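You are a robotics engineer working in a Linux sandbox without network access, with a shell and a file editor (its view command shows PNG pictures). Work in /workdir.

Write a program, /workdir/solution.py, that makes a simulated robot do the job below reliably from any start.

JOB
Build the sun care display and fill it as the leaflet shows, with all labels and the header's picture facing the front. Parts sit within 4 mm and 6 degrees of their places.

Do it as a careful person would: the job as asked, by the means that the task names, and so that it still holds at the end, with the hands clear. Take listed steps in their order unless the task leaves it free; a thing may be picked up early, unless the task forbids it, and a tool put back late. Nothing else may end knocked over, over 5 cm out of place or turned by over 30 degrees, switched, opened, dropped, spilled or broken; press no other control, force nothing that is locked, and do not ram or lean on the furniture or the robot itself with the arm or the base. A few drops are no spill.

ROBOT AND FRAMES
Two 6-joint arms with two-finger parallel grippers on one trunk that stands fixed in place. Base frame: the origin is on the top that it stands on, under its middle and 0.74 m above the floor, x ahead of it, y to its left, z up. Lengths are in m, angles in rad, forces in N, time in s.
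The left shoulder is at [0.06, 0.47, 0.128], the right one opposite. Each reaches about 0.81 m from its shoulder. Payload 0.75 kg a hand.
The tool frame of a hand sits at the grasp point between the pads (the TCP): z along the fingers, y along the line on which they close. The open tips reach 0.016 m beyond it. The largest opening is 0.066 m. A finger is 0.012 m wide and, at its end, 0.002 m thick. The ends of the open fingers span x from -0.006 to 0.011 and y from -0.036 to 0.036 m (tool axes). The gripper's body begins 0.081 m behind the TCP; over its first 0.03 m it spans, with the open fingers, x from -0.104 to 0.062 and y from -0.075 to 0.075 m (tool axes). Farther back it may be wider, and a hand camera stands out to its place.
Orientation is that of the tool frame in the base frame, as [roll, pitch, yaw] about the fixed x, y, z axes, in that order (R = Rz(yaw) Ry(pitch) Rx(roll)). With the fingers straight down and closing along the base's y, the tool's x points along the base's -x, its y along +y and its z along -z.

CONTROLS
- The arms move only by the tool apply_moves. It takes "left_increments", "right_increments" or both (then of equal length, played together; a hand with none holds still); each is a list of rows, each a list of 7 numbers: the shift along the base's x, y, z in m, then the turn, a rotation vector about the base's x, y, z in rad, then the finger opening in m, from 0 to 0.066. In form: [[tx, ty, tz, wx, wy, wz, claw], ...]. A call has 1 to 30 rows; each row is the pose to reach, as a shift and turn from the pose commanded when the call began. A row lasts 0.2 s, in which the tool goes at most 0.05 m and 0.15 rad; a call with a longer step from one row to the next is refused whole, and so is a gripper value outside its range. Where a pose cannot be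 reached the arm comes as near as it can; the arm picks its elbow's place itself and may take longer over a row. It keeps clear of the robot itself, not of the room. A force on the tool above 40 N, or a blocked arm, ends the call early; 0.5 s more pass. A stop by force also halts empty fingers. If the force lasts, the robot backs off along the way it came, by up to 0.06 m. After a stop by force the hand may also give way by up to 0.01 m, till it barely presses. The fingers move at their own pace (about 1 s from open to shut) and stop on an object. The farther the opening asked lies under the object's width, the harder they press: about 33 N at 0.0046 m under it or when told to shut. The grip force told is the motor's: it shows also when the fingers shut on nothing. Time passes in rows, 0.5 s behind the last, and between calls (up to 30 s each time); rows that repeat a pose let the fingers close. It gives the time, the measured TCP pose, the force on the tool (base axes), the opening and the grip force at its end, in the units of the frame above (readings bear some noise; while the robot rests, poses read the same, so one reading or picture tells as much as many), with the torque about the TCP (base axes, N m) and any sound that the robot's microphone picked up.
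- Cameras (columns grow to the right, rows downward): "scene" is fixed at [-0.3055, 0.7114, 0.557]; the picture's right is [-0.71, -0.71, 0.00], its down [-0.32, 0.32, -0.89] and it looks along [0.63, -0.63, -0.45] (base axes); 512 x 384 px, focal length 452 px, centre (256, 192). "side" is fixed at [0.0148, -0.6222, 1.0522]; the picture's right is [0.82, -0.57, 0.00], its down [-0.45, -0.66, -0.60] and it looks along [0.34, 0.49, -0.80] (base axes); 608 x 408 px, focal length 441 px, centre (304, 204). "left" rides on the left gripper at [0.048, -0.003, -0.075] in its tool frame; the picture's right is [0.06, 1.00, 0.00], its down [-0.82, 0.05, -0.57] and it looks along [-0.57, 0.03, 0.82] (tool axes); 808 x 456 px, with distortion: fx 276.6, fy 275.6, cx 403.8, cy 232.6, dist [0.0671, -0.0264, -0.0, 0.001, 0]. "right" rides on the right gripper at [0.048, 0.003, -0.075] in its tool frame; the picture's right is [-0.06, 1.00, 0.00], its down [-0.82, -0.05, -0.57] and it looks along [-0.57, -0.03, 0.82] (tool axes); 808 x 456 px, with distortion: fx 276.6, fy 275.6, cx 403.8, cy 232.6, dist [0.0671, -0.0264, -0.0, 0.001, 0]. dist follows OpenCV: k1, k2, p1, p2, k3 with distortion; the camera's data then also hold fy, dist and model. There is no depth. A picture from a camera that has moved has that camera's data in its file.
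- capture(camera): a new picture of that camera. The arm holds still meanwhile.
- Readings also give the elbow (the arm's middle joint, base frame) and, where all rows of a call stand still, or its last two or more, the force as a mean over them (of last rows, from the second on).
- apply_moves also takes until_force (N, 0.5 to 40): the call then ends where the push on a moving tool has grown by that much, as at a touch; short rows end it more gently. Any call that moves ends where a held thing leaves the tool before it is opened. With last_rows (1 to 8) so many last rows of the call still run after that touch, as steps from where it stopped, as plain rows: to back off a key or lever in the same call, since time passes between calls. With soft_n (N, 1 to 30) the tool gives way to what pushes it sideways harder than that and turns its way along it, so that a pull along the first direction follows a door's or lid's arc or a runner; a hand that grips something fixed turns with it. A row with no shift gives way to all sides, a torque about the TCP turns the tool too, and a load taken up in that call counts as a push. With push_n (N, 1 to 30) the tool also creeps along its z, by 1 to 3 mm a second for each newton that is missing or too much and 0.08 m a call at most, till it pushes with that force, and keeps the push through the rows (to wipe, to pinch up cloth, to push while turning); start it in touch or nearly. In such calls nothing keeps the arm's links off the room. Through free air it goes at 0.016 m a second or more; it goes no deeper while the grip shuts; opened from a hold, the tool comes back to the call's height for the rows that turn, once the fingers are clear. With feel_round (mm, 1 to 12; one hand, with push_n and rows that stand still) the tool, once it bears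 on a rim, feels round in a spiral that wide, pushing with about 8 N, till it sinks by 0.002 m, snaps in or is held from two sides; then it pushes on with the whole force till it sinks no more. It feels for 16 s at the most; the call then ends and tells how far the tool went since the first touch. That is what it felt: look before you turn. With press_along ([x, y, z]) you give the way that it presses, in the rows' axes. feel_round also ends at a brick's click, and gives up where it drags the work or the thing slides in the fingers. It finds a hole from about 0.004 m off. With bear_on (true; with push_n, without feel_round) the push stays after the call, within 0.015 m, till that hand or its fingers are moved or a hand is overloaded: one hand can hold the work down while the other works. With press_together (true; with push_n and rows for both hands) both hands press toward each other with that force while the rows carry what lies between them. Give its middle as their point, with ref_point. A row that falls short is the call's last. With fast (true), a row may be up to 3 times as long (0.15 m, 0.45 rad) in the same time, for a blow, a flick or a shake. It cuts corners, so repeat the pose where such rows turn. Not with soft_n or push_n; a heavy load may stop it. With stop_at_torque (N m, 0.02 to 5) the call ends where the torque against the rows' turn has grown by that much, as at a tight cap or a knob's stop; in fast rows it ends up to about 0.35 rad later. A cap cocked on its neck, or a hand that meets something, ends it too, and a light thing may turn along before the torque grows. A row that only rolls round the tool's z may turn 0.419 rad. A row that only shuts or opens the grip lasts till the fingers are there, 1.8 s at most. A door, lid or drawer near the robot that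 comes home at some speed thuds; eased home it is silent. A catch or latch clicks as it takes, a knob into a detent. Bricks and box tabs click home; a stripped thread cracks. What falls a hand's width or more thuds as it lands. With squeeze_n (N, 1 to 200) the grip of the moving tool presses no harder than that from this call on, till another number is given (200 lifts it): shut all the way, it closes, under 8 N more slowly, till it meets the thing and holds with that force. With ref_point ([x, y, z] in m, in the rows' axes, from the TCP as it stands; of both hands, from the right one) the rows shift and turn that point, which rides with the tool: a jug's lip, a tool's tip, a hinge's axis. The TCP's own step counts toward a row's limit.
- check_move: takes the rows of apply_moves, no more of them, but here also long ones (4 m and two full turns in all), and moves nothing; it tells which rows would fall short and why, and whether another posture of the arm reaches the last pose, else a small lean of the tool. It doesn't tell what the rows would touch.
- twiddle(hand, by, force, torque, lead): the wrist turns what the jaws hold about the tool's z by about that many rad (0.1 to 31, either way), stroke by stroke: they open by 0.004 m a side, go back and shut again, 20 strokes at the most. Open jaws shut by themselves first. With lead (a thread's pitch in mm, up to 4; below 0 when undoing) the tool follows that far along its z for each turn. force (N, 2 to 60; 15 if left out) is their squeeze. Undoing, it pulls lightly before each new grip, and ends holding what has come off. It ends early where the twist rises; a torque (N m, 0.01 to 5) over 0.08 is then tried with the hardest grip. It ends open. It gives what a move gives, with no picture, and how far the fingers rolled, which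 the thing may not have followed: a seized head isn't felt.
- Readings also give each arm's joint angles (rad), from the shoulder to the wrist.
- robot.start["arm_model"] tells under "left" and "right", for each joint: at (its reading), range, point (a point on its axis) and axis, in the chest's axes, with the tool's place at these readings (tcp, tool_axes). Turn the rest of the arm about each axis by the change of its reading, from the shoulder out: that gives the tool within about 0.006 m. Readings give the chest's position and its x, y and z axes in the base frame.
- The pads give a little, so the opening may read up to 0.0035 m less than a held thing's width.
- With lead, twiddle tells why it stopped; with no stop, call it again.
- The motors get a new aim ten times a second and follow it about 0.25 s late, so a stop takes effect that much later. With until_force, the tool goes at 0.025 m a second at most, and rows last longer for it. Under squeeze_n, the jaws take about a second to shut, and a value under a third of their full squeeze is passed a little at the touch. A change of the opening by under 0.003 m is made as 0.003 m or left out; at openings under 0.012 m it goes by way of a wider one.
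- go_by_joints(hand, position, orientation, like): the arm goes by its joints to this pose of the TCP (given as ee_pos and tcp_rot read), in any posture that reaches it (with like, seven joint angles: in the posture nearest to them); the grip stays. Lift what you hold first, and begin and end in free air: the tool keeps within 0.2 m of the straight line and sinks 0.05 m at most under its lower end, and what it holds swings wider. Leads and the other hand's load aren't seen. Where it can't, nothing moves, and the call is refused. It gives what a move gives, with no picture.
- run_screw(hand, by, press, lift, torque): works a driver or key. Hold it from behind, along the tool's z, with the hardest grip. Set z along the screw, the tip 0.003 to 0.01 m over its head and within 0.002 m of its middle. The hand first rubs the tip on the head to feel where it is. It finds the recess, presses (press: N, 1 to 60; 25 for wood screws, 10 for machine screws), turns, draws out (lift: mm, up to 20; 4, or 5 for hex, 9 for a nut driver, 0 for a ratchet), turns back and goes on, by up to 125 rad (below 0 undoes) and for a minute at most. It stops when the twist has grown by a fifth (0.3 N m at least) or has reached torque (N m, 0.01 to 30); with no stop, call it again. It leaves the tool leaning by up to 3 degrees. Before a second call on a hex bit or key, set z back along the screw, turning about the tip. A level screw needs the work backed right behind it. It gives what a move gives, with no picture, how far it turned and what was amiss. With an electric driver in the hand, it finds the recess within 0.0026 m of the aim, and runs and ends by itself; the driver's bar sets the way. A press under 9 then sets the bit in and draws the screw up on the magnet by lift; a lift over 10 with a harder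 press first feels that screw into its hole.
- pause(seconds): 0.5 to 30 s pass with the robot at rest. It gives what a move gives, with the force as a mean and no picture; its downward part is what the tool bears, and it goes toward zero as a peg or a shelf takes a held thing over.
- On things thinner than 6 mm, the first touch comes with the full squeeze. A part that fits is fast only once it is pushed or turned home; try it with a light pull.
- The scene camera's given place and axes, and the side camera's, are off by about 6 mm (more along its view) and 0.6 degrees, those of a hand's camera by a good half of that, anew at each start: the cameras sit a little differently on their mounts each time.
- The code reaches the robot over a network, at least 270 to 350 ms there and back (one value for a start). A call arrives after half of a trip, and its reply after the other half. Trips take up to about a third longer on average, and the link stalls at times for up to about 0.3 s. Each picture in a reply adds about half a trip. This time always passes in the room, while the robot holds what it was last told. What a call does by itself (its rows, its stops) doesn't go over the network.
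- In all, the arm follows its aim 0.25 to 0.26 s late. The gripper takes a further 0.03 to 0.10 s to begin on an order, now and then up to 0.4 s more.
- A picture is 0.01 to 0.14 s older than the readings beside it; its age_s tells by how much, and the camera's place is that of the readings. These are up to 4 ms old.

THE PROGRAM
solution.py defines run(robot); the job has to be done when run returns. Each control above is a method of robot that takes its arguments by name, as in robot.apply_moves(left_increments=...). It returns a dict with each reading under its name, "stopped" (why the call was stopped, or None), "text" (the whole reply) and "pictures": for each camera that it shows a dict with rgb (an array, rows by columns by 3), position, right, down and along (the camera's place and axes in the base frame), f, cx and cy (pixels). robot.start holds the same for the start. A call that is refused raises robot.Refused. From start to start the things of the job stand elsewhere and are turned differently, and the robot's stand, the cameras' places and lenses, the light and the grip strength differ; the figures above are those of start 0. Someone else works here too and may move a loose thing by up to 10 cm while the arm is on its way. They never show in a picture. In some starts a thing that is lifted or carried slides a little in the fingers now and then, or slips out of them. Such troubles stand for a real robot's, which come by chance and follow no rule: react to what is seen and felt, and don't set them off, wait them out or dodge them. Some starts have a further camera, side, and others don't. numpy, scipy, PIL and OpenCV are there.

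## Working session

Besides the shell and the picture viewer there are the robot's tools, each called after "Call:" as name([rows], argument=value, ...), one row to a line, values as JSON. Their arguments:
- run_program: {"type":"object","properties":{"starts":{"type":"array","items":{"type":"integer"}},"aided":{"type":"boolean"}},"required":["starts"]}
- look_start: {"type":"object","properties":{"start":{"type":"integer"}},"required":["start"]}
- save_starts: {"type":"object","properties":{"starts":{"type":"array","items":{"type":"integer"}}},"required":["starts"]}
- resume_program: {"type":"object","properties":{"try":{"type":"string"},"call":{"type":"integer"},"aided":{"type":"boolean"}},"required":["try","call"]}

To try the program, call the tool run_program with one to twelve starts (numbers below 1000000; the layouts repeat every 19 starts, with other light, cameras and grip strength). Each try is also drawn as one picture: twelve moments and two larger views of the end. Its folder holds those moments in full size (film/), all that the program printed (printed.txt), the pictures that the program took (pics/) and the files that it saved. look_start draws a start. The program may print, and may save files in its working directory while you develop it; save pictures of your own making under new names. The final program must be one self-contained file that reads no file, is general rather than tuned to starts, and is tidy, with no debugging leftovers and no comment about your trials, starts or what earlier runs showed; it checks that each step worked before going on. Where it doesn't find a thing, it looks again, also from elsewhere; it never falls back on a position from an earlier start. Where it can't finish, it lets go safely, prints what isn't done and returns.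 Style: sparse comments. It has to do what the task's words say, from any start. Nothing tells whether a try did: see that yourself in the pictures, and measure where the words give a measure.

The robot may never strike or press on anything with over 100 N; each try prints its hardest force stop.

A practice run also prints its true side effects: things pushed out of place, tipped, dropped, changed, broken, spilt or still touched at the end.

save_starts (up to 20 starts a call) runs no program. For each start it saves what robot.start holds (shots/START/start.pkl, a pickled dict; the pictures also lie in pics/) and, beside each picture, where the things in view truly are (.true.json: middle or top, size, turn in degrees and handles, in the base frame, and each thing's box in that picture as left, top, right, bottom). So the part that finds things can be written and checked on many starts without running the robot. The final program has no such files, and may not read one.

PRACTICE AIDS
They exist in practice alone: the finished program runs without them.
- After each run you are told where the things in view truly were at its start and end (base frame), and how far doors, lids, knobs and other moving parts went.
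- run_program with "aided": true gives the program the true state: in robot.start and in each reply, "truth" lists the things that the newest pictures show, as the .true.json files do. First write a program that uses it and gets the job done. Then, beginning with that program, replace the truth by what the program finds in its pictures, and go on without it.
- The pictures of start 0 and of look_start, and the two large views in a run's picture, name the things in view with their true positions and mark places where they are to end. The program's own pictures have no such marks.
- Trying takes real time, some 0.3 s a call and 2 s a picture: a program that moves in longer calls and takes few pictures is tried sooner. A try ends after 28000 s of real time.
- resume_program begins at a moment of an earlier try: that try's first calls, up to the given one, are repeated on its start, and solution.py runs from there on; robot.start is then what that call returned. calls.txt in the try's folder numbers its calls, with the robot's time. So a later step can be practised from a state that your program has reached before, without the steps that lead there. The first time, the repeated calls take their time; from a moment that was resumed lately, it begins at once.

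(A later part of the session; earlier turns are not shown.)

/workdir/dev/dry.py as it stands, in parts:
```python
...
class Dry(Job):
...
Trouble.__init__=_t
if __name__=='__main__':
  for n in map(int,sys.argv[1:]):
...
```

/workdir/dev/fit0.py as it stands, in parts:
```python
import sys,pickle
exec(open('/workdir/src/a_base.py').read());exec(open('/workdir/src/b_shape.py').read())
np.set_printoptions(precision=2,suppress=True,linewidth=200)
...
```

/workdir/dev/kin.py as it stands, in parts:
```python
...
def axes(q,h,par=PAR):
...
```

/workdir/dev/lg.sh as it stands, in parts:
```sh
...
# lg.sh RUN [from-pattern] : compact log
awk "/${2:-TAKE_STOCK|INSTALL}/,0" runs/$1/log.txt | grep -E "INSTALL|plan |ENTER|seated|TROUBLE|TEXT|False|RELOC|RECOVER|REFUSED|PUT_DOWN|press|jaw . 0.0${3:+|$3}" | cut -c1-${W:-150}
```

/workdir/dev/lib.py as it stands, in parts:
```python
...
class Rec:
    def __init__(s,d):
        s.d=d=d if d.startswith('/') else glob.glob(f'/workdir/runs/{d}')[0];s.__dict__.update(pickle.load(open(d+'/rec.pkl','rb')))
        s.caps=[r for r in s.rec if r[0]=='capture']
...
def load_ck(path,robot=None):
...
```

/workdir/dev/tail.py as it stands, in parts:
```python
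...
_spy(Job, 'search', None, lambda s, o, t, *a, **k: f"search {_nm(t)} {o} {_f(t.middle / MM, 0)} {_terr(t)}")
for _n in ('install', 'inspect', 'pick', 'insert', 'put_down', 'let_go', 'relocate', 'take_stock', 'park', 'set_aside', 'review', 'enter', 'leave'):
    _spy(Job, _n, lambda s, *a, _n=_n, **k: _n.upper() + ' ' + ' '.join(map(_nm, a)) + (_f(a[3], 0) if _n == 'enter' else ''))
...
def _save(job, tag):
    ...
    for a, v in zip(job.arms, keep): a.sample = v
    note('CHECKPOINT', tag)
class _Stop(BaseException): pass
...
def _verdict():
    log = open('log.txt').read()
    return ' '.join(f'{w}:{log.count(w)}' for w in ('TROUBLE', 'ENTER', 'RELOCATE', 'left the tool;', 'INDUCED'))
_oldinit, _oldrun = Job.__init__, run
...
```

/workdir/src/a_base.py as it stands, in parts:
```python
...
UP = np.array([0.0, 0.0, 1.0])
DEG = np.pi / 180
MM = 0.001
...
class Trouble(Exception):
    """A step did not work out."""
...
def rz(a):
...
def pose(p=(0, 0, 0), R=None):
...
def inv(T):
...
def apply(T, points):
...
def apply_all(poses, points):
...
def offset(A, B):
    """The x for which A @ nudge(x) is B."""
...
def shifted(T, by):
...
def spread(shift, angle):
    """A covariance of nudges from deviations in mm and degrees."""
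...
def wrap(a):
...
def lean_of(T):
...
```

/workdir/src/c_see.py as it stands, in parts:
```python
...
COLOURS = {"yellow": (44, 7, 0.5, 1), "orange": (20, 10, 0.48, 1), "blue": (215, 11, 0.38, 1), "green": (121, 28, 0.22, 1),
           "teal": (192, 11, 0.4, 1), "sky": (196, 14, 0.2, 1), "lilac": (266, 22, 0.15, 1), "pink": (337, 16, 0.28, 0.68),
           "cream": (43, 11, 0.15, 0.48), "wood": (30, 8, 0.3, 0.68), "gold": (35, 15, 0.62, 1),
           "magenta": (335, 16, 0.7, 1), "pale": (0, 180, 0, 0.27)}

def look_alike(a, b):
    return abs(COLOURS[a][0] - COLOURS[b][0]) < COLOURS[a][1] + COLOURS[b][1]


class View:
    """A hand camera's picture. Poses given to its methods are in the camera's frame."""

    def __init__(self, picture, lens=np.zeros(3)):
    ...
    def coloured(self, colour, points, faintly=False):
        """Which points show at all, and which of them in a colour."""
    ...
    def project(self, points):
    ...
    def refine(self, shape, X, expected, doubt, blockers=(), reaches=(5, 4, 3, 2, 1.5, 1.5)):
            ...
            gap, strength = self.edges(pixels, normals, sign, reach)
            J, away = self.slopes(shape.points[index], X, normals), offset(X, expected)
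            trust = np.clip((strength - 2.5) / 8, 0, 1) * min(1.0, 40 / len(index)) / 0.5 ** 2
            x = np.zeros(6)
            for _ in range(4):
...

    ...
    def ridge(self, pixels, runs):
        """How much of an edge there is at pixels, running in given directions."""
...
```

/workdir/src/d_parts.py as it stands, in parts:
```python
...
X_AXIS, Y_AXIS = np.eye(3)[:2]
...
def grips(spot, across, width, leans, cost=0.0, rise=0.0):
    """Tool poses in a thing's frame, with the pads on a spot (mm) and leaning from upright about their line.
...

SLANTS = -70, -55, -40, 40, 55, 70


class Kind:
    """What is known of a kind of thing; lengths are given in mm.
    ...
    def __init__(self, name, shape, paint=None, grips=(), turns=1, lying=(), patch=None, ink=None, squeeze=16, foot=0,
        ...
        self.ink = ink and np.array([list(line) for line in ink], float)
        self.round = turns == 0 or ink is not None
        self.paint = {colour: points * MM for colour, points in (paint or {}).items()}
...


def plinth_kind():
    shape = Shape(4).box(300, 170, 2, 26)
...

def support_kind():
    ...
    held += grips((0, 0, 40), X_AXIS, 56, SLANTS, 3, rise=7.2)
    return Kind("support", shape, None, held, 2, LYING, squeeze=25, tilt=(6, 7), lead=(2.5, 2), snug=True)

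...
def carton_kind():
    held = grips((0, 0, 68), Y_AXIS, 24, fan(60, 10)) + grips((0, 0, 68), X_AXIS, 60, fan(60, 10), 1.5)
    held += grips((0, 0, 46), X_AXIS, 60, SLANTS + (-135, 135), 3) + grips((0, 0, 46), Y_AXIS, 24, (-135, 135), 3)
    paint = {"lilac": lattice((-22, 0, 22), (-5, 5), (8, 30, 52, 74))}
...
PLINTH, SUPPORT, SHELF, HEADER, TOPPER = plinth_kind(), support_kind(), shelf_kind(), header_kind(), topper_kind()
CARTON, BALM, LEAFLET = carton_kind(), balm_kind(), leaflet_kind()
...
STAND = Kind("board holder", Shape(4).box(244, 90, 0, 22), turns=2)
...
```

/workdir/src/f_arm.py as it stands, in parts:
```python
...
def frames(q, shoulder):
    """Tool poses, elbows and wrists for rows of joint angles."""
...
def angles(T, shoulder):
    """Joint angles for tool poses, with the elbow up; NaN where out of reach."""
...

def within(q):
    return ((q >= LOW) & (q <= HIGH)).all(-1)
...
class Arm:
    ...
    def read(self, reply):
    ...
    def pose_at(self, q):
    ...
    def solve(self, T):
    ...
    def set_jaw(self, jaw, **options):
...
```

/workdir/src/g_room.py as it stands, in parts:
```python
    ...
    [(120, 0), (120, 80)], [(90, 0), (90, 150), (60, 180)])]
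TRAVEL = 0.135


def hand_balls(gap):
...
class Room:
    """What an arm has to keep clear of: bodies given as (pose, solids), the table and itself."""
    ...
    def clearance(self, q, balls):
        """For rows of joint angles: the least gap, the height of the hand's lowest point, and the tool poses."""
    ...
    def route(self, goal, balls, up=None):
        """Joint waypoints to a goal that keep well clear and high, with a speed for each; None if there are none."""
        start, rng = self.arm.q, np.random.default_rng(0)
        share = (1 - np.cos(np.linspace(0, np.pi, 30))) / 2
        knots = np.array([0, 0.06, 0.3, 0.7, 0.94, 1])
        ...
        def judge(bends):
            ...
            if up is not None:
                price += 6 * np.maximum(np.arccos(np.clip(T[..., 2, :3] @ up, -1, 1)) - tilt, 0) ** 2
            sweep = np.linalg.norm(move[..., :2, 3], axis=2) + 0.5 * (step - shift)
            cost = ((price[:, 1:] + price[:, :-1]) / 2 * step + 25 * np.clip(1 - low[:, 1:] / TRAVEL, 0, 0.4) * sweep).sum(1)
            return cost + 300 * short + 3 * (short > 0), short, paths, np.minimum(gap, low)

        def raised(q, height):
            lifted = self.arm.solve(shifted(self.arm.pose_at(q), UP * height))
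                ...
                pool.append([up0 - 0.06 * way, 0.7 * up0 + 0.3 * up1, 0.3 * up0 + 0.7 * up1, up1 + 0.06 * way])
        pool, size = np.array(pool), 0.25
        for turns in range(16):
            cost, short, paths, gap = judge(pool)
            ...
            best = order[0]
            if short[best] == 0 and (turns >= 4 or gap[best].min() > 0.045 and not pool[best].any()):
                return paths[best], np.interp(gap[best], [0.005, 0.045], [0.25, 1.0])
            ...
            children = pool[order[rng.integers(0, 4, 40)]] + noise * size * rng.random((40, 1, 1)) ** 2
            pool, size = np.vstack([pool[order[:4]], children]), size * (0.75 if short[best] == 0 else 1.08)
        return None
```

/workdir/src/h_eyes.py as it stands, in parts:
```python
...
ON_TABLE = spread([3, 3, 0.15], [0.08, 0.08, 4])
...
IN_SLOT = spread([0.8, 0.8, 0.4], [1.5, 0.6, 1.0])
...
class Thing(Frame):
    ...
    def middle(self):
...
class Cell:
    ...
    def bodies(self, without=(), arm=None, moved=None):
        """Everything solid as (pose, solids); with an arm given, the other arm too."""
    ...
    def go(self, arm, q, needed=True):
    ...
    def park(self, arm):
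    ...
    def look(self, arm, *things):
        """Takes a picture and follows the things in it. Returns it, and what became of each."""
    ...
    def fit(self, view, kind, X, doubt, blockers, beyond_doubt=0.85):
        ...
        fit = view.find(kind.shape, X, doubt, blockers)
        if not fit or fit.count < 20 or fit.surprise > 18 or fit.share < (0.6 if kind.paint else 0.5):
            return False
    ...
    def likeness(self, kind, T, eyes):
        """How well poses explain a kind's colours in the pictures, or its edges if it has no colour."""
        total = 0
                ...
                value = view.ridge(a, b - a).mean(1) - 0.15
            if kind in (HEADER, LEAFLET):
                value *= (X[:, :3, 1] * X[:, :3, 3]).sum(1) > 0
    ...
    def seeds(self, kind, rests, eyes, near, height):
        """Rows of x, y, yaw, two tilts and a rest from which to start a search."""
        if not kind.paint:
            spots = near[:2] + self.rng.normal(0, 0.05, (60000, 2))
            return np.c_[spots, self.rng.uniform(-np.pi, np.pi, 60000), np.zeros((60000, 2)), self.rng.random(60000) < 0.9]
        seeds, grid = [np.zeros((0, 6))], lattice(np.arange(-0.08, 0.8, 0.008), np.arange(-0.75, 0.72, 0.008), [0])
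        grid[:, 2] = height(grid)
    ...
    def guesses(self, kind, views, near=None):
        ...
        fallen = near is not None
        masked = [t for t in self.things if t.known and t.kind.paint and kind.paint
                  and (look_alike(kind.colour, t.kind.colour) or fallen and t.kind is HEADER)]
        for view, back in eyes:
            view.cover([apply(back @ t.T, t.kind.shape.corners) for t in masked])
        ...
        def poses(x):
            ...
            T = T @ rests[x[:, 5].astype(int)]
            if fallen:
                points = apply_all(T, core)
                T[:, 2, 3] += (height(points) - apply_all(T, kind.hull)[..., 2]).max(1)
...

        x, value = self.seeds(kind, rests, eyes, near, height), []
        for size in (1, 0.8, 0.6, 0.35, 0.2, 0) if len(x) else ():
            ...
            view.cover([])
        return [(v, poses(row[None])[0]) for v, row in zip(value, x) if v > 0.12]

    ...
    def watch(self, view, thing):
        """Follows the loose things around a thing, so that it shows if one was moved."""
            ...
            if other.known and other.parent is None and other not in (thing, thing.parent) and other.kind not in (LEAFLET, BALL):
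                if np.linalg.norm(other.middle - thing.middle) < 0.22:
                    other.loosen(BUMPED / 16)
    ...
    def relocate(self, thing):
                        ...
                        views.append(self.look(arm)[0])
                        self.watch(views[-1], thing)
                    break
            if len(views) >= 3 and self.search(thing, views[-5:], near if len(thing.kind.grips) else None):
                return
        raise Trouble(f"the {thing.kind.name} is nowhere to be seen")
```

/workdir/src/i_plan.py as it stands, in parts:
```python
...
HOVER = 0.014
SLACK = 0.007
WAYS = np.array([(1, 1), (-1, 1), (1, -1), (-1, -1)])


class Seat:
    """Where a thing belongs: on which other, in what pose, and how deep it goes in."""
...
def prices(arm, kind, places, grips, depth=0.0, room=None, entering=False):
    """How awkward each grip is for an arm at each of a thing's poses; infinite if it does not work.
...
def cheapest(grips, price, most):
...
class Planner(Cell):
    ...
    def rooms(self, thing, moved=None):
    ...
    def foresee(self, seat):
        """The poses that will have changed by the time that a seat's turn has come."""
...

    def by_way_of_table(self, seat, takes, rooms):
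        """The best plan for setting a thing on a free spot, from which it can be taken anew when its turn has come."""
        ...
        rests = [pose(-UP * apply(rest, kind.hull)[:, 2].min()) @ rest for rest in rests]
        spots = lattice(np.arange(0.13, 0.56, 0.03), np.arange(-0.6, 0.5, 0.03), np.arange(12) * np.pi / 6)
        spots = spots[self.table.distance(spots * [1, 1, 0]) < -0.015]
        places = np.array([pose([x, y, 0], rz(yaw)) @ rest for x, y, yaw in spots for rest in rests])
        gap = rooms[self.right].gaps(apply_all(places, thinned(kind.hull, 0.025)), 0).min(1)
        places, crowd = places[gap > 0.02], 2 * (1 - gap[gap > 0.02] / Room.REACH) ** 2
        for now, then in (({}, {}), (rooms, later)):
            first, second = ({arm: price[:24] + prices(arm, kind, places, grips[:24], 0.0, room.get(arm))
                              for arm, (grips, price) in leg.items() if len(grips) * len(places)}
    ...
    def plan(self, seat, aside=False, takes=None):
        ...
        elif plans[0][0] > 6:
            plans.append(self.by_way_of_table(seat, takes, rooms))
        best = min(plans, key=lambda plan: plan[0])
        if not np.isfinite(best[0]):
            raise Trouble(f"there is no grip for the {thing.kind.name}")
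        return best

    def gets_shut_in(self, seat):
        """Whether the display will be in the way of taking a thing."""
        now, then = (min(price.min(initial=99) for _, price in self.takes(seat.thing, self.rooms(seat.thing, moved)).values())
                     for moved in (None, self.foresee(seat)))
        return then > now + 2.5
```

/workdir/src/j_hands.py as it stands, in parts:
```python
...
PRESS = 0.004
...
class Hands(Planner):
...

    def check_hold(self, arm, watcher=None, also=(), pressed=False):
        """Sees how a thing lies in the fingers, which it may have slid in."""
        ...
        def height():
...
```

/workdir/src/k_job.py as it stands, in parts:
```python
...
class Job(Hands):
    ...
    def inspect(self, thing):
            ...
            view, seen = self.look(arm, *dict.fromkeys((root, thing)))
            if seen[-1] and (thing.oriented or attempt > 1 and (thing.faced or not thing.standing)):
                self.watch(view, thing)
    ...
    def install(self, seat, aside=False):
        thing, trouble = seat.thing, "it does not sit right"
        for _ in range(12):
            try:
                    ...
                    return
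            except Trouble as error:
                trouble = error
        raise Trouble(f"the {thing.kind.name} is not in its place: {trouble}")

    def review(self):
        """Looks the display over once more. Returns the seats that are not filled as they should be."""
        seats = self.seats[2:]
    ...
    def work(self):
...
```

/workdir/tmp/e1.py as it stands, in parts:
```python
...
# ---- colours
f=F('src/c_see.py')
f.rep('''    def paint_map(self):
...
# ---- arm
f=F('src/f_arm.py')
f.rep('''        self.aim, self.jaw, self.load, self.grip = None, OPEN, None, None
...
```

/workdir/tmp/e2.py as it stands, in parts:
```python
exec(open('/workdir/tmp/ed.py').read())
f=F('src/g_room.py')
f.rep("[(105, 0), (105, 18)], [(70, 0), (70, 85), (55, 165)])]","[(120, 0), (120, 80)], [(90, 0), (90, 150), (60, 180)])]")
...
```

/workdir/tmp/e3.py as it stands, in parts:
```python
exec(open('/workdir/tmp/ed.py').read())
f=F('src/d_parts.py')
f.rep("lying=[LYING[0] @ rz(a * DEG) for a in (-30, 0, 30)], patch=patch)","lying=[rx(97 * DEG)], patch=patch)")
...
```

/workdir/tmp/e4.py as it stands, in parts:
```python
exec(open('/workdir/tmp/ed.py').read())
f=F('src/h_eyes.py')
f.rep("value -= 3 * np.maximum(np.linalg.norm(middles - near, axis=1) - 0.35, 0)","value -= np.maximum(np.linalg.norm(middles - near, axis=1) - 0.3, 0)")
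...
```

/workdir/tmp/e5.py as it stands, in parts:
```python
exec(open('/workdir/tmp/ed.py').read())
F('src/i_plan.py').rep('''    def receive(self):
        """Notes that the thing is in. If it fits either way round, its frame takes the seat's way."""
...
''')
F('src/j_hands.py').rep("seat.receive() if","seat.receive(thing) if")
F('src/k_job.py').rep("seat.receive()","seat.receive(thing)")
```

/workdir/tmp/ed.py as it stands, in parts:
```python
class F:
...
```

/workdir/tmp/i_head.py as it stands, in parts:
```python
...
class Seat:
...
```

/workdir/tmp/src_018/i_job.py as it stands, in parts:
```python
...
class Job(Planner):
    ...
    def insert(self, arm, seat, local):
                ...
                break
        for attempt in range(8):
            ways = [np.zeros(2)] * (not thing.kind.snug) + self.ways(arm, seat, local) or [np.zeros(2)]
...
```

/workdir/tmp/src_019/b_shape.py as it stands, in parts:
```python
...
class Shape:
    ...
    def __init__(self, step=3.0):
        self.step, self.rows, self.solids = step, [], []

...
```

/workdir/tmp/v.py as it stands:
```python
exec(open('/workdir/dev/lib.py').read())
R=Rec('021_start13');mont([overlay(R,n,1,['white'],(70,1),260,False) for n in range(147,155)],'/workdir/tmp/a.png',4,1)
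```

View /workdir/tmp/a.png

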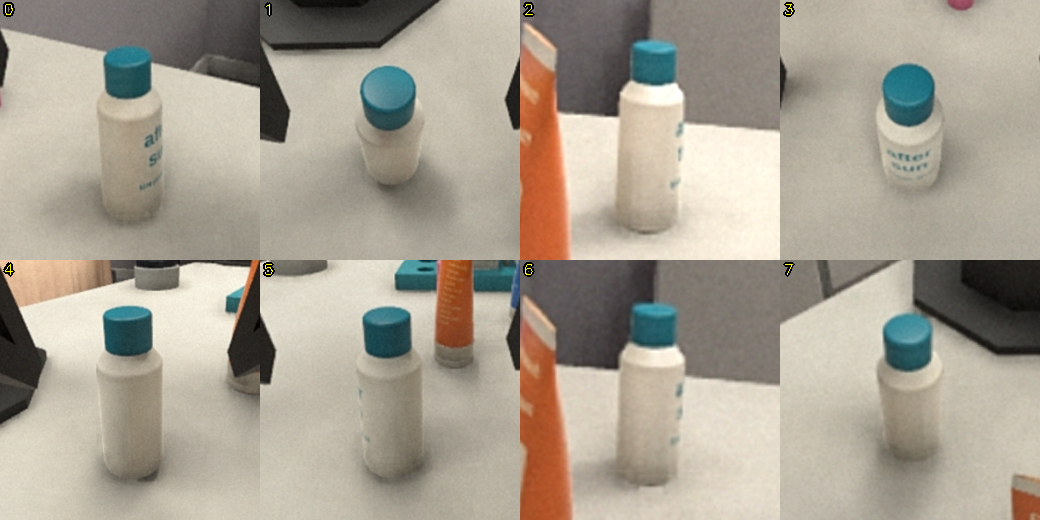

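```bash
cd /workdir && cat > tmp/e6.py <<'EOF'
exec(open('/workdir/tmp/ed.py').read())
# 1 round things tell nothing of their spin
F('src/b_shape.py').rep("self.step, self.rows, self.solids = step, [], []","self.step, self.rows, self.solids, self.round = step, [], [], False")
F('src/c_see.py').rep('''offset(X, expected)
            trust''','''offset(X, expected)
            J[:, 5] *= not shape.round
            trust''')
f=F('src/d_parts.py')
f.rep("self.round = turns == 0 or ink is not None","self.round = shape.round = turns == 0 or ink is not None")
# 3 grips
f.rep("SLANTS = -70, -55, -40, 40, 55, 70\n","SLANTS = np.outer((-1, 1), (40, 55, 70, 90, 112, 135)).ravel()\n")
f.rep("grips((0, 0, 46), X_AXIS, 60, SLANTS + (-135, 135), 3) + grips((0, 0, 46), Y_AXIS, 24, (-135, 135), 3)","grips((0, 0, 46), X_AXIS, 60, SLANTS, 3) + grips((0, 0, 46), Y_AXIS, 24, SLANTS, 3)")
f.rep('''    return Kind("support", shape, None, held''','''    paint = {"pale": np.vstack([lattice((-14, 0, 14), [0], (6, 22, 34, 46)), lattice((-7, 7), [0], [63])])}
    return Kind("support", shape, paint, held''')
# 2 low carry
f=F('src/g_room.py')
f.rep("TRAVEL = 0.135\n","# An empty hand travels above the things on the table; a load is carried low, in case it slips.\nTRAVEL, CARRY = 0.135, 0.035\n")
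f.rep("that keep well clear and high, with","that keep well clear, with")
f.rep('''                price += 6 * np.maximum(np.arccos(np.clip(T[..., 2, :3] @ up, -1, 1)) - tilt, 0) ** 2
''','''                price += 6 * np.maximum(np.arccos(np.clip(T[..., 2, :3] @ up, -1, 1)) - tilt, 0) ** 2
                price += 30 * np.maximum(low - CARRY, 0)
''')
f.rep("25 * np.clip(1 - low[:, 1:] / TRAVEL, 0, 0.4) * sweep","25 * np.clip(1 - low[:, 1:] / height, 0, 0.4) * sweep")
f.rep('''        start, rng = self.arm.q, np.random.default_rng(0)
''','''        start, rng, height = self.arm.q, np.random.default_rng(0), TRAVEL if up is None else CARRY
''')
f.cut("        def raised(q, height):","        pool, size = np.array(pool), 0.25",'''        def bend(share, rise, straight):
            q = start + share * (goal - start)
            T = self.arm.pose_at(q)
            line = (1 - share) * ends[0][2][0, :3, 3] + share * ends[1][2][0, :3, 3]
            bent = self.arm.solve(shifted(T, UP * rise + (line - T[:3, 3]) * straight))
            return bent - q if bent is not None else np.array([0, -2.0, 0.6, 0, 1.0, 0]) * rise

        pool = [np.zeros((4, 6))]
        for a, b in ((a, b) for a in (0.015, 0.05, 0.11, 0.2) for b in (0.015, 0.05, 0.11, 0.2)):
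            rises = a, 0.7 * a + 0.3 * b, 0.3 * a + 0.7 * b, b
            pool.append([bend(s, rise, 1) for s, rise in zip(knots[1:], rises)])
            up0, up1, way = bend(0, a, 0), bend(1, b, 0), goal - start
            pool.append([up0 - 0.06 * way, 0.7 * up0 + 0.3 * up1, 0.3 * up0 + 0.7 * up1, up1 + 0.06 * way])
''')
f.rep("for turns in range(16):","for turns in range(20):")
f.rep("(turns >= 4 or gap","(turns >= (4 if up is None else 12) or gap")
f.rep("size * (0.75 if short[best] == 0 else 1.08)","size * ((0.75 if up is None else 0.88) if short[best] == 0 else 1.08)")
# 4 search
f=F('src/h_eyes.py')
f.rep("fit.share < (0.6 if kind.paint else 0.5):","fit.share < (0.5 if kind in (SUPPORT, STAND) else 0.6):")
f.cut('        """How well poses explain','            if kind in (HEADER, LEAFLET):','''        """How well poses explain a kind's colours in the pictures, or its edges if it is as pale as the table."""
        total = 0
        for view, back in eyes:
            X, value = back @ T, 0
            for colour, points in kind.paint.items():
                shown, right = view.coloured(colour, apply_all(X, points))
                value = value + (right.mean(1) - 0.5 * shown.mean(1)) / len(kind.paint)
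            if kind is SUPPORT:
                a, b = (view.project(apply_all(X, points)) for points in kind.rim)
                value = (view.ridge(a, b - a).mean(1) - 0.15) * shown.mean(1) - (shown & ~right).mean(1)
            else:
                value -= 0.6 * view.coloured(kind.colour, apply_all(X, kind.halo))[1].mean(1)
''')
f.rep('''        if not kind.paint:
            spots = near[:2] + self.rng.normal(0, 0.05, (60000, 2))
            return np.c_[spots, self.rng.uniform(-np.pi, np.pi, 60000), np.zeros((60000, 2)), self.rng.random(60000) < 0.9]
''','''        if kind is SUPPORT:
            n = 120000
            spots = near[:2] + self.rng.normal(size=(n, 2)) * self.rng.uniform(0.03, 0.11, (n, 1))
            tilts = self.rng.normal(0, 0.25, (n, 2)) * (self.rng.random((n, 1)) < 0.3)
            return np.c_[spots, self.rng.uniform(-np.pi, np.pi, n), tilts, np.ones(n)]
''')
f.rep('''        masked = [t for t in self.things if t.known and t.kind.paint and kind.paint
                  and (look_alike(kind.colour, t.kind.colour) or fallen and t.kind is HEADER)]
''','''        masked = [t for t in self.things if t.known and (look_alike(kind, t.kind) or fallen and t.kind is HEADER)]
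''')
F('src/c_see.py').cut("def look_alike","class View","")
F('src/d_parts.py').rep('''def plinth_kind():''','''def look_alike(a, b):
    if {a.colour, b.colour} & {None, "pale"}:
        return a.colour == b.colour
    return abs(COLOURS[a.colour][0] - COLOURS[b.colour][0]) < COLOURS[a.colour][1] + COLOURS[b.colour][1]


def plinth_kind():''')
f.cut("            if fallen:\n                points = apply_all(T, core)","        x, value = self.seeds",'''            if not fallen:
                return T, 0
            points = apply_all(T, kind.hull)
            gaps = points[..., 2] - height(apply_all(T, core))
            T[:, 2, 3] -= gaps.min(1)
            # At rest, it bears on something on every side of its middle.
            sides = (points - (T @ np.r_[kind.shape.middle, 1])[:, None, :3]) @ ellipse(1, 1, 0, n=8).T > -0.008
            return T, np.where(sides, gaps[..., None], 1).min(1).max(1) - gaps.min(1)

        def score(x):
            T, hover = poses(x)
            middles = (T @ np.r_[kind.shape.middle, 1])[:, :3]
            value = self.likeness(kind, T, eyes) - 0.1 * np.hypot(*x[:, 3:5].T) - 9 * (room.gaps(middles, 0) < 0)
            if fallen:
                value -= np.maximum(np.linalg.norm(middles - near, axis=1) - 0.3, 0) + 20 * np.maximum(hover - 0.003, 0)
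            return np.c_[value, middles]

''')
f.rep("poses(row[None])[0])","poses(row[None])[0][0])")
# 5
f.rep('''                        self.watch(views[-1], thing)
''','''                        self.watch(views[-1], thing)
                        for other in self.things:
                            other.known &= not (other.missed and other.parent is None and len(other.kind.grips))
''')
f.rep("thing.middle) < 0.22:","thing.middle) < 0.27:")
F('src/k_job.py').rep("(thing.oriented or attempt > 1 and (thing.faced or not thing.standing)):","(thing.oriented or attempt > (1 if thing.faced or not thing.standing else 4)):")
# planning
f=F('src/i_plan.py')
f.cut("    def by_way_of_table","        spots = lattice(",'''    def by_way_of_table(self, seat, takes, rooms, lying=False):
        """The best plan for setting a thing on a free spot, from which it can be taken anew when its turn has come."""
        thing, kind, moved = seat.thing, seat.thing.kind, self.foresee(seat)
        later, goals = self.rooms(thing, moved), moved.get(seat.parent, seat.parent.T) @ seat.variants[:2]
        rolls = [pose(R=rz(a * DEG)) for a in range(0, 360, 15 if kind.round else 180)]
        rests = [rest @ roll for rest in kind.rests[1:] for roll in rolls] if lying else kind.rests[:1]
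        rest = max(rests, key=lambda rest: rest[2, :3] @ thing.T[2, :3])
        rest = pose(-UP * apply(rest, kind.hull)[:, 2].min()) @ rest
        rises = rest[2, :3] @ kind.grips["pose"][:, :3, :3]
        usable = kind.grips[(rises[:, 2] < -0.3) & (np.abs(rises[:, 1]) < 0.14) & (kind.grips["pose"][:, 2, 2] < -0.3)]
        ends = {arm: prices(arm, kind, goals, usable, seat.depth, later[arm], True).min(0) for arm in self.arms}
        ends = {arm: cheapest(usable, np.minimum(price, 9) if lying else price, 16) for arm, price in ends.items()}
''')
f.rep("for x, y, yaw in spots for rest in rests])","for x, y, yaw in spots])")
f.rep('''        for now, then in (({}, {}), (rooms, later)):
''','''        for arm in self.arms if not thing.faced else ():
            crowd += 30 * np.maximum(0.33 - np.hypot(*(places[:, :2, 3] - arm.shoulder[:2]).T), 0)
        for now, then in (({}, {}), (rooms, later)):
''')
f.rep('''            plans.append(self.by_way_of_table(seat, takes, rooms))
''','''            plans.append(self.by_way_of_table(seat, takes, rooms))
        if min(plan[0] for plan in plans) > 20 and not thing.standing and len(thing.kind.rests) > 1:
            price, *plan = self.by_way_of_table(seat, takes, rooms, lying=True)
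            plans.append((price + 4, *plan))
''')
EOF
python3 tmp/e6.py; cat > dev/mc.py <<'EOF'
"""mc.py RUN idx... : plans for things lying at random places on their way"""
exec(open('/workdir/dev/lib.py').read())
import re
rng=np.random.default_rng(int(os.environ.get('SEED',0)))
def cks(run):
    d=glob.glob('/workdir/runs/'+run)[0];out={}
    for l in open(d+'/log.txt'):
        if 'CHECKPOINT' in l: out.setdefault(len(out),f'{d}/ck_{l.split()[0]}.pkl')
    return out
def renew(job):
    for a in job.arms: a.anchored=True
    return job
if __name__=='__main__':
  for run in sys.argv[1].split(','):
    C=cks(run)
    for idx in map(int,sys.argv[2:]):
        for f in C.values():
            job=load_ck(f)[0]
            if len(job.done)==idx: break
        else: continue
        seat=job.seats[idx];t=seat.thing;k=t.kind;a,b=t.middle,(seat.parent.T@seat.local)[:3,3];room=Room(job.right,job.bodies([t]))
        for _ in range(500):
            p=a+(b-a)*rng.uniform(0,.7)+rng.normal(0,.04,3);rest=k.rests[rng.integers(1,len(k.rests))]@pose(R=rz(rng.uniform(0,6.3) if k.round else 0))
            T=pose([p[0],p[1],-apply(rest,k.hull)[:,2].min()],rz(rng.uniform(-3.2,3.2)))@rest;g=room.gaps(apply(T,k.hull),0).min()
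            if g>0: break
        t.put(None,T,ON_TABLE);t.depth=0;t.faced=not k.round;out=[];t0=time.time()
        for step in range(5):
            try: pr,arm,grip,goal,local=job.plan(seat)
            except Trouble: out.append('NOGRIP');break
            out.append(f"{arm.hand[0]}{np.degrees(np.arccos(-grip['pose'][2,2])):.0f}({pr:.0f})"+('S' if goal is seat else 'h' if goal else 'u' if lean_of(local)<.3 else 'l'))
            if goal is seat: break
            if goal: t.put(goal.parent,local,IN_SLOT);t.depth=goal.depth
            else: t.put(None,local,ON_TABLE);t.faced|=t.standing
        print(run[-7:],k.name,(p[:2]*1e3).round(),f'gap {g*1e3:.0f}',*out,f'{time.time()-t0:.0f}s',flush=True)
EOF
(python3 dev/mc.py 019_start0,019_start2,019_start5,019_start7 0 1 4 5 6 7 8 11 > tmp/mcA.txt 2>&1 &  SEED=1 python3 dev/mc.py 019_start8,019_start9,019_start10,019_start11 0 1 4 5 6 7 9 12 > tmp/mcB.txt 2>&1; wait); cat tmp/mc[AB].txt | sort -k2,2 | cut -d' ' -f2- | grep -v "([0-9]\?[0-9])u [lr][0-9]*([0-5])S\|gap [0-9]* [lr][0-9]*([0-9]*)S" | cut -c1-110; cat tmp/mc[AB].txt | wc -l
```

```text
green bottle [476. -35.] gap 25 NOGRIP 1s
lip balm [380. -97.] gap 3 NOGRIP 1s
orange tube [533. -76.] gap 11 NOGRIP 1s
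support [355. 273.] gap 0 NOGRIP 0s
support [274. 233.] gap 35 l70(9)h l42(1)S 0s
support [344. 196.] gap 26 l70(11)h l48(1)S 0s
support [428. 182.] gap 18 l112(15)l l55(4)S 0s
support [223. 212.] gap 0 l90(15)l l55(4)S 0s
support [238. 428.] gap 27 l55(11)h l54(3)S 0s
support [436. 133.] gap 2 l70(16)l l40(4)S 0s
support [167.   4.] gap 2 NOGRIP 0s
topper [352. 210.] gap 4 NOGRIP 1s
topper [399.  35.] gap 4 NOGRIP 0s
topper [142. 171.] gap 10 NOGRIP 0s
white bottle [445. 131.] gap 7 NOGRIP 1s
white bottle [461. -23.] gap 52 NOGRIP 1s
white bottle [ 466. -108.] gap 3 NOGRIP 1s
yellow tube [ 349. -249.] gap 2 NOGRIP 1s
64
```

```bash
cd /workdir && cat > tmp/e7.py <<'EOF'
exec(open('/workdir/tmp/ed.py').read())
f=F('src/i_plan.py')
f.rep('''        best = min(plans, key=lambda plan: plan[0])
        if not np.isfinite(best[0]):
            raise Trouble(f"there is no grip for the {thing.kind.name}")
        return best
''','''        best = min(plans, key=lambda plan: plan[0])
        if not np.isfinite(best[0]):
            raise NoGrip(f"there is no grip for the {thing.kind.name}")
        return best

    def plan_drag(self, thing):
        """An arm, a shift into the open and the tool's pose for drawing a thing there with the shut fingertips."""
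        kind, rooms, ways = thing.kind, self.rooms(thing), ellipse(DRAG, DRAG, 0, n=24)
        hull = apply(thing.T, kind.hull)
        hull[:, 2] = np.maximum(hull[:, 2], thing.middle[2])
        gaps = np.array([rooms[self.left].gaps(hull + share * ways[:, None], 0).min(1) for share in (0, 0.25, 0.5, 1)])
        ends = thing.middle + ways
        reach = np.min([np.abs(np.hypot(*(ends - arm.shoulder)[:, :2].T) - 0.35) for arm in self.arms], axis=0)
        merit = gaps[3] + 4 * np.minimum(gaps.min(0) - min(gaps[0, 0], 0.005), 0) - 0.3 * np.maximum(reach, 0.08)
        lean = self.rng.uniform(0, 50 * DEG, 800)
        R = Rotation.from_euler("zyz", np.c_[self.rng.uniform(-4, 4, 800), np.pi - lean, self.rng.uniform(-4, 4, 800)]).as_matrix()
        for way in ways[np.argsort(-merit)[:10]]:
            column = thing.middle - 0.15 * way + UP * np.arange(0, 0.04, 0.0005)[:, None]
            top = column[np.argmax(kind.shape.distance(apply(inv(thing.T), column)) > 0)]
            tools = np.array([pose(top, r) for r in R]) @ pose(-TIP)
            stages = np.stack([pose(by) @ tools for by in (0.04 * UP, 0 * UP, way / 2, way, way + 0.04 * UP)], 1)
            found = []
            for arm in self.arms:
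                q = angles(stages, arm.shoulder)
                for k in np.flatnonzero(within(q).all(1) & (np.ptp(q, axis=1).max(1) < 1))[:150]:
                    gap = rooms[arm].clearance(q[k], hand_balls(0))[0].min()
                    if gap > 0.003 and rooms[arm].clearance(q[k, 0], hand_balls(0.02))[0][0] > 0.008:
                        found.append((min(gap, 0.02) - 0.01 * lean[k], arm, way, tools[k]))
            if found:
                return max(found, key=lambda f: f[0])[1:]
        raise Trouble(f"the {kind.name} is out of reach")
''')
f.rep("SLACK = 0.007\n","SLACK = 0.007\nDRAG = 0.05\nTIP = np.array([0.004, 0.0, 0.016])\n")
f.rep('''class Seat:''','''class NoGrip(Trouble):
    """A thing cannot be taken where it is."""


class Seat:''')
f=F('src/j_hands.py')
f.rep('''    def check_hold(''','''    def drag(self, thing):
        """Draws a flat or fallen thing into the open."""
        arm, way, tool = self.plan_drag(thing)
        spot = inv(thing.T) @ tool
        self.park(arm.other)
        self.park(arm)
        arm.set_jaw(0, squeeze_n=10)
        self.go(arm, arm.solve(shifted(tool, 0.04 * UP)))
        if self.look(arm, thing)[1][0] is False:
            raise Trouble(f"the {thing.kind.name} is not where it was")
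        tool = pose(apply(thing.T, spot[:3, 3]), tool[:3, :3])
        arm.line(shifted(tool, 0.008 * UP), speed=0.15)
        arm.line(*(shifted(tool, way * share - PRESS * UP) for share in (0, 1)), speed=0.08, free=False)
        thing.put(None, shifted(thing.T, way), spread([8, 8, 3], 8))
        arm.line(shifted(tool, way + 0.04 * UP), speed=0.2)

    def check_hold(''')
f=F('src/k_job.py')
f.rep("for _ in range(12):","for _ in range(16):")
f.rep('''            except Trouble as error:
                trouble = error
''','''            except Trouble as error:
                trouble = error
                if isinstance(error, NoGrip) and not thing.held and not thing.depth and (thing.kind is SHELF or not thing.standing):
                    with suppress(Trouble):
                        self.drag(thing)
''')
f=F('dev/tail.py')
f.rep("'enter', 'leave')","'enter', 'leave', 'drag')")
f.rep("'left the tool;', 'INDUCED'","'left the tool; the commanded pose is now the measured one\\n', 'INDUCED', 'DRAG'").rep("f'{w}:{log.count(w)}'","f'{w[:8]}:{log.count(w)}'")
f=F('dev/mc.py')
f.rep("except Trouble: out.append('NOGRIP');break","""except Trouble:
                try: arm,way,tool=job.plan_drag(t);t.put(None,shifted(t.T,way),ON_TABLE);out.append('drag');continue
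                except Trouble: out.append('NOGRIP');break""").rep("range(5):","range(8):")
EOF
python3 tmp/e7.py; (python3 dev/mc.py 019_start0,019_start2,019_start5,019_start7 0 1 4 5 6 7 8 11 > tmp/mcA.txt 2>&1 &  SEED=1 python3 dev/mc.py 019_start8,019_start9,019_start10,019_start11 0 1 4 5 6 7 9 12 > tmp/mcB.txt 2>&1; wait); cat tmp/mc[AB].txt | sort -k2,2 | cut -d' ' -f2- | grep "drag\|NOGRIP\|Error" | cut -c1-120
cat > tmp/carry.py <<'EOF'
exec(open('/workdir/dev/dry.py').read().split("if __name__")[0])
old=Room.route
def route(s,goal,balls,up=None):
    t=time.time();o=old(s,goal,balls,up)
    if up is not None and o is not None:
        gap,low,T=s.clearance(o[0],balls);L=np.linalg.norm(np.diff(T[:,:3,3],axis=0),axis=1)
        print(f'{s.arm.load.kind.name[:6]} L{L.sum()*1e3:.0f} low',(np.interp(np.linspace(0,1,7),np.r_[0,np.cumsum(L)]/L.sum(),low)*1e3).round().astype(int),f'gap{gap[5:-5].min()*1e3:.0f} {time.time()-t:.1f}s',end=' | ')
    return o
Room.route=route
r=F(int(sys.argv[1]));j=Dry(r);j.work();print(r.t)
EOF
python3 tmp/carry.py 10
```

```text
green bottle [476. -35.] gap 25 drag l112(14)l l60(4)u l24(0)S 3s
lip balm [380. -97.] gap 3 drag drag l36(5)u l24(0)S 5s
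orange tube [533. -76.] gap 11 drag r90(25)l r40(8)u r0(0)S 4s
support [355. 273.] gap 0 drag l70(5)S 0s
support [167.   4.] gap 2 drag l40(7)S 0s
topper [352. 210.] gap 4 drag l90(22)l l40(7)u l28(2)S 2s
topper [399.  35.] gap 4 drag l55(21)u l42(1)S 1s
topper [142. 171.] gap 10 drag l40(9)u l42(1)S 1s
white bottle [445. 131.] gap 7 drag l48(3)u l24(0)S 2s
white bottle [461. -23.] gap 52 drag l72(20)l l48(3)u r24(0)S 3s
white bottle [ 466. -108.] gap 3 drag r90(15)l r36(4)u r24(0)S 3s
yellow tube [ 349. -249.] gap 2 drag r70(9)u r30(0)S 2s
suppor L628 low [ 40 125 106  87  74  74  39] gap34 0.3s | suppor L327 low [40 91 93 95 96 82 39] gap38 0.4s | shelf L515 low [ 19  92 156 167 154 137  96] gap41 1.1s | header L241 low [40 67 69 70 72 62 39] gap35 0.6s | topper L473 low [ 40  82 102 144 139 190 224] gap17 0.3s | green  L358 low [ 19  36  43  72  99 121  91] gap36 0.6s | carton L563 low [ 19 105 185 250 233 173  91] gap33 0.6s | white  L455 low [ 19  77 106 117 122 127  91] gap43 0.6s | yellow L535 low [ 19  62  70  67  82 101  39] gap39 0.7s | orange L562 low [ 19 112 186 143 136 121  39] gap18 0.9s | blue t L557 low [19 54 38 38 66 71 39] gap42 0.7s | lip ba L569 low [19 43 39 48 78 90 39] gap44 0.7s | lip ba L256 low [19 53 84 80 72 63 39] gap41 0.7s | 795.4
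```

```bash
cd /workdir && cat > tmp/e8.py <<'EOF'
exec(open('/workdir/tmp/ed.py').read())
f=F('src/g_room.py')
f.cut("        pool, size = np.array(pool), 0.25","        return None",'''        slopes = np.array([joint_slopes(start + s * (goal - start), self.arm.shoulder) for s in knots[1:-1]])
        pool, size, n = np.array(pool), 0.25, 60
        for turns in range(24):
            cost, short, paths, gap = judge(pool)
            order = np.argsort(cost)
            best = order[0]
            if short[best] == 0 and (turns >= (4 if up is None else 20) or gap[best].min() > 0.045 and not pool[best].any()):
                return paths[best], np.interp(gap[best], [0.005, 0.045], [0.25, 1.0])
            noise = rng.normal(size=(n, 4, 6)) * (rng.random((n, 4, 1)) < 0.5)
            noise += rng.normal(size=(n, 1, 6)) * [[0.2], [0.7], [0.7], [0.2]]
            noise[::2] = np.clip(np.einsum("kij,nkj->nki", slopes, 0.3 * noise[::2, :, :3]), -2, 2)
            children = pool[order[rng.integers(0, 4, n)]] + noise * size * rng.random((n, 1, 1)) ** 2
            pool = np.vstack([pool[order[:4]], children])
            size *= 1.08 if short[best] else 0.75 if up is None else 0.95
''')
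F('src/f_arm.py').rep('''def within(q):''','''def joint_slopes(q, shoulder):
    """How the joints turn as the tool shifts along the base's axes."""
    T = frames(q, shoulder)[0][0]
    return np.nan_to_num(wrap(angles(np.array([shifted(T, MM * axis) for axis in np.eye(3)]), shoulder) - q)).T / MM


def within(q):''')
EOF
python3 tmp/e8.py; python3 tmp/carry.py 10
```

```text
suppor L632 low [ 40 128  97  71  72  75  39] gap35 0.7s | suppor L305 low [ 40  81 104 103  97  78  39] gap37 0.8s | shelf L470 low [ 19  82 149 170 146 127  96] gap35 2.4s | header L241 low [40 69 67 68 70 59 39] gap31 1.4s | topper L463 low [ 40  90  77  87 128 188 224] gap32 0.7s | green  L392 low [ 19  36  43  72 105 121  91] gap37 1.5s | carton L559 low [ 19 109 189 246 238 174  91] gap29 1.5s | white  L430 low [ 19  35  82 116 123 127  91] gap37 1.7s | yellow L520 low [19 43 56 70 71 70 39] gap40 1.6s | orange L457 low [ 19  90 125 133 123  92  39] gap38 1.9s | blue t L547 low [19 46 39 35 54 71 39] gap37 1.6s | lip ba L556 low [19 51 36 36 60 90 39] gap38 1.7s | lip ba L266 low [19 50 46 37 52 63 39] gap32 1.7s | 794.5000000000001
```

```bash
cd /workdir && ls && wc -l src/*.py && cat tmp/cfg.json && cat build.sh && ls runs | tail -20
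```

```text
build.sh
dev
pics
runs
shots
solution.py
src
start0
tmp
   118 src/a_base.py
   117 src/b_shape.py
   237 src/c_see.py
   186 src/d_parts.py
   115 src/e_belief.py
   248 src/f_arm.py
   132 src/g_room.py
   459 src/h_eyes.py
   227 src/i_plan.py
   222 src/j_hands.py
   162 src/k_job.py
  2223 total
{"drop": {"7": [[0, 0.35], [8, 0.53], [10, 0.21]], "8": [[4, 0.53], [7, 0.27], [9, 0.32]], "9": [[0, 0.48], [5, 0.31], [11, 0.37]], "10": [[4, 0.16], [6, 0.45], [12, 0.37]], "11": [[1, 0.28], [5, 0.47], [7, 0.27]], "12": [[6, 0.33], [8, 0.2], [10, 0.31]], "13": [[7, 0.23], [9, 0.25]], "14": [[0, 0.45], [8, 0.26], [11, 0.34]], "15": [[4, 0.54], [9, 0.53], [12, 0.44]], "16": [[1, 0.37], [5, 0.26], [11, 0.21]], "17": [[6, 0.54], [10, 0.36], [12, 0.2]], "18": [[1, 0.4], [7, 0.46]]}}#!/bin/sh
cd /workdir; cat src/*.py "$@" > solution.py
019_start3
019_start4
019_start5
019_start6
019_start7
019_start8
019_start9
020_start13
021_start10
021_start11
021_start12
021_start13
021_start14
021_start15
021_start16
021_start17
021_start18
021_start7
021_start8
021_start9
```

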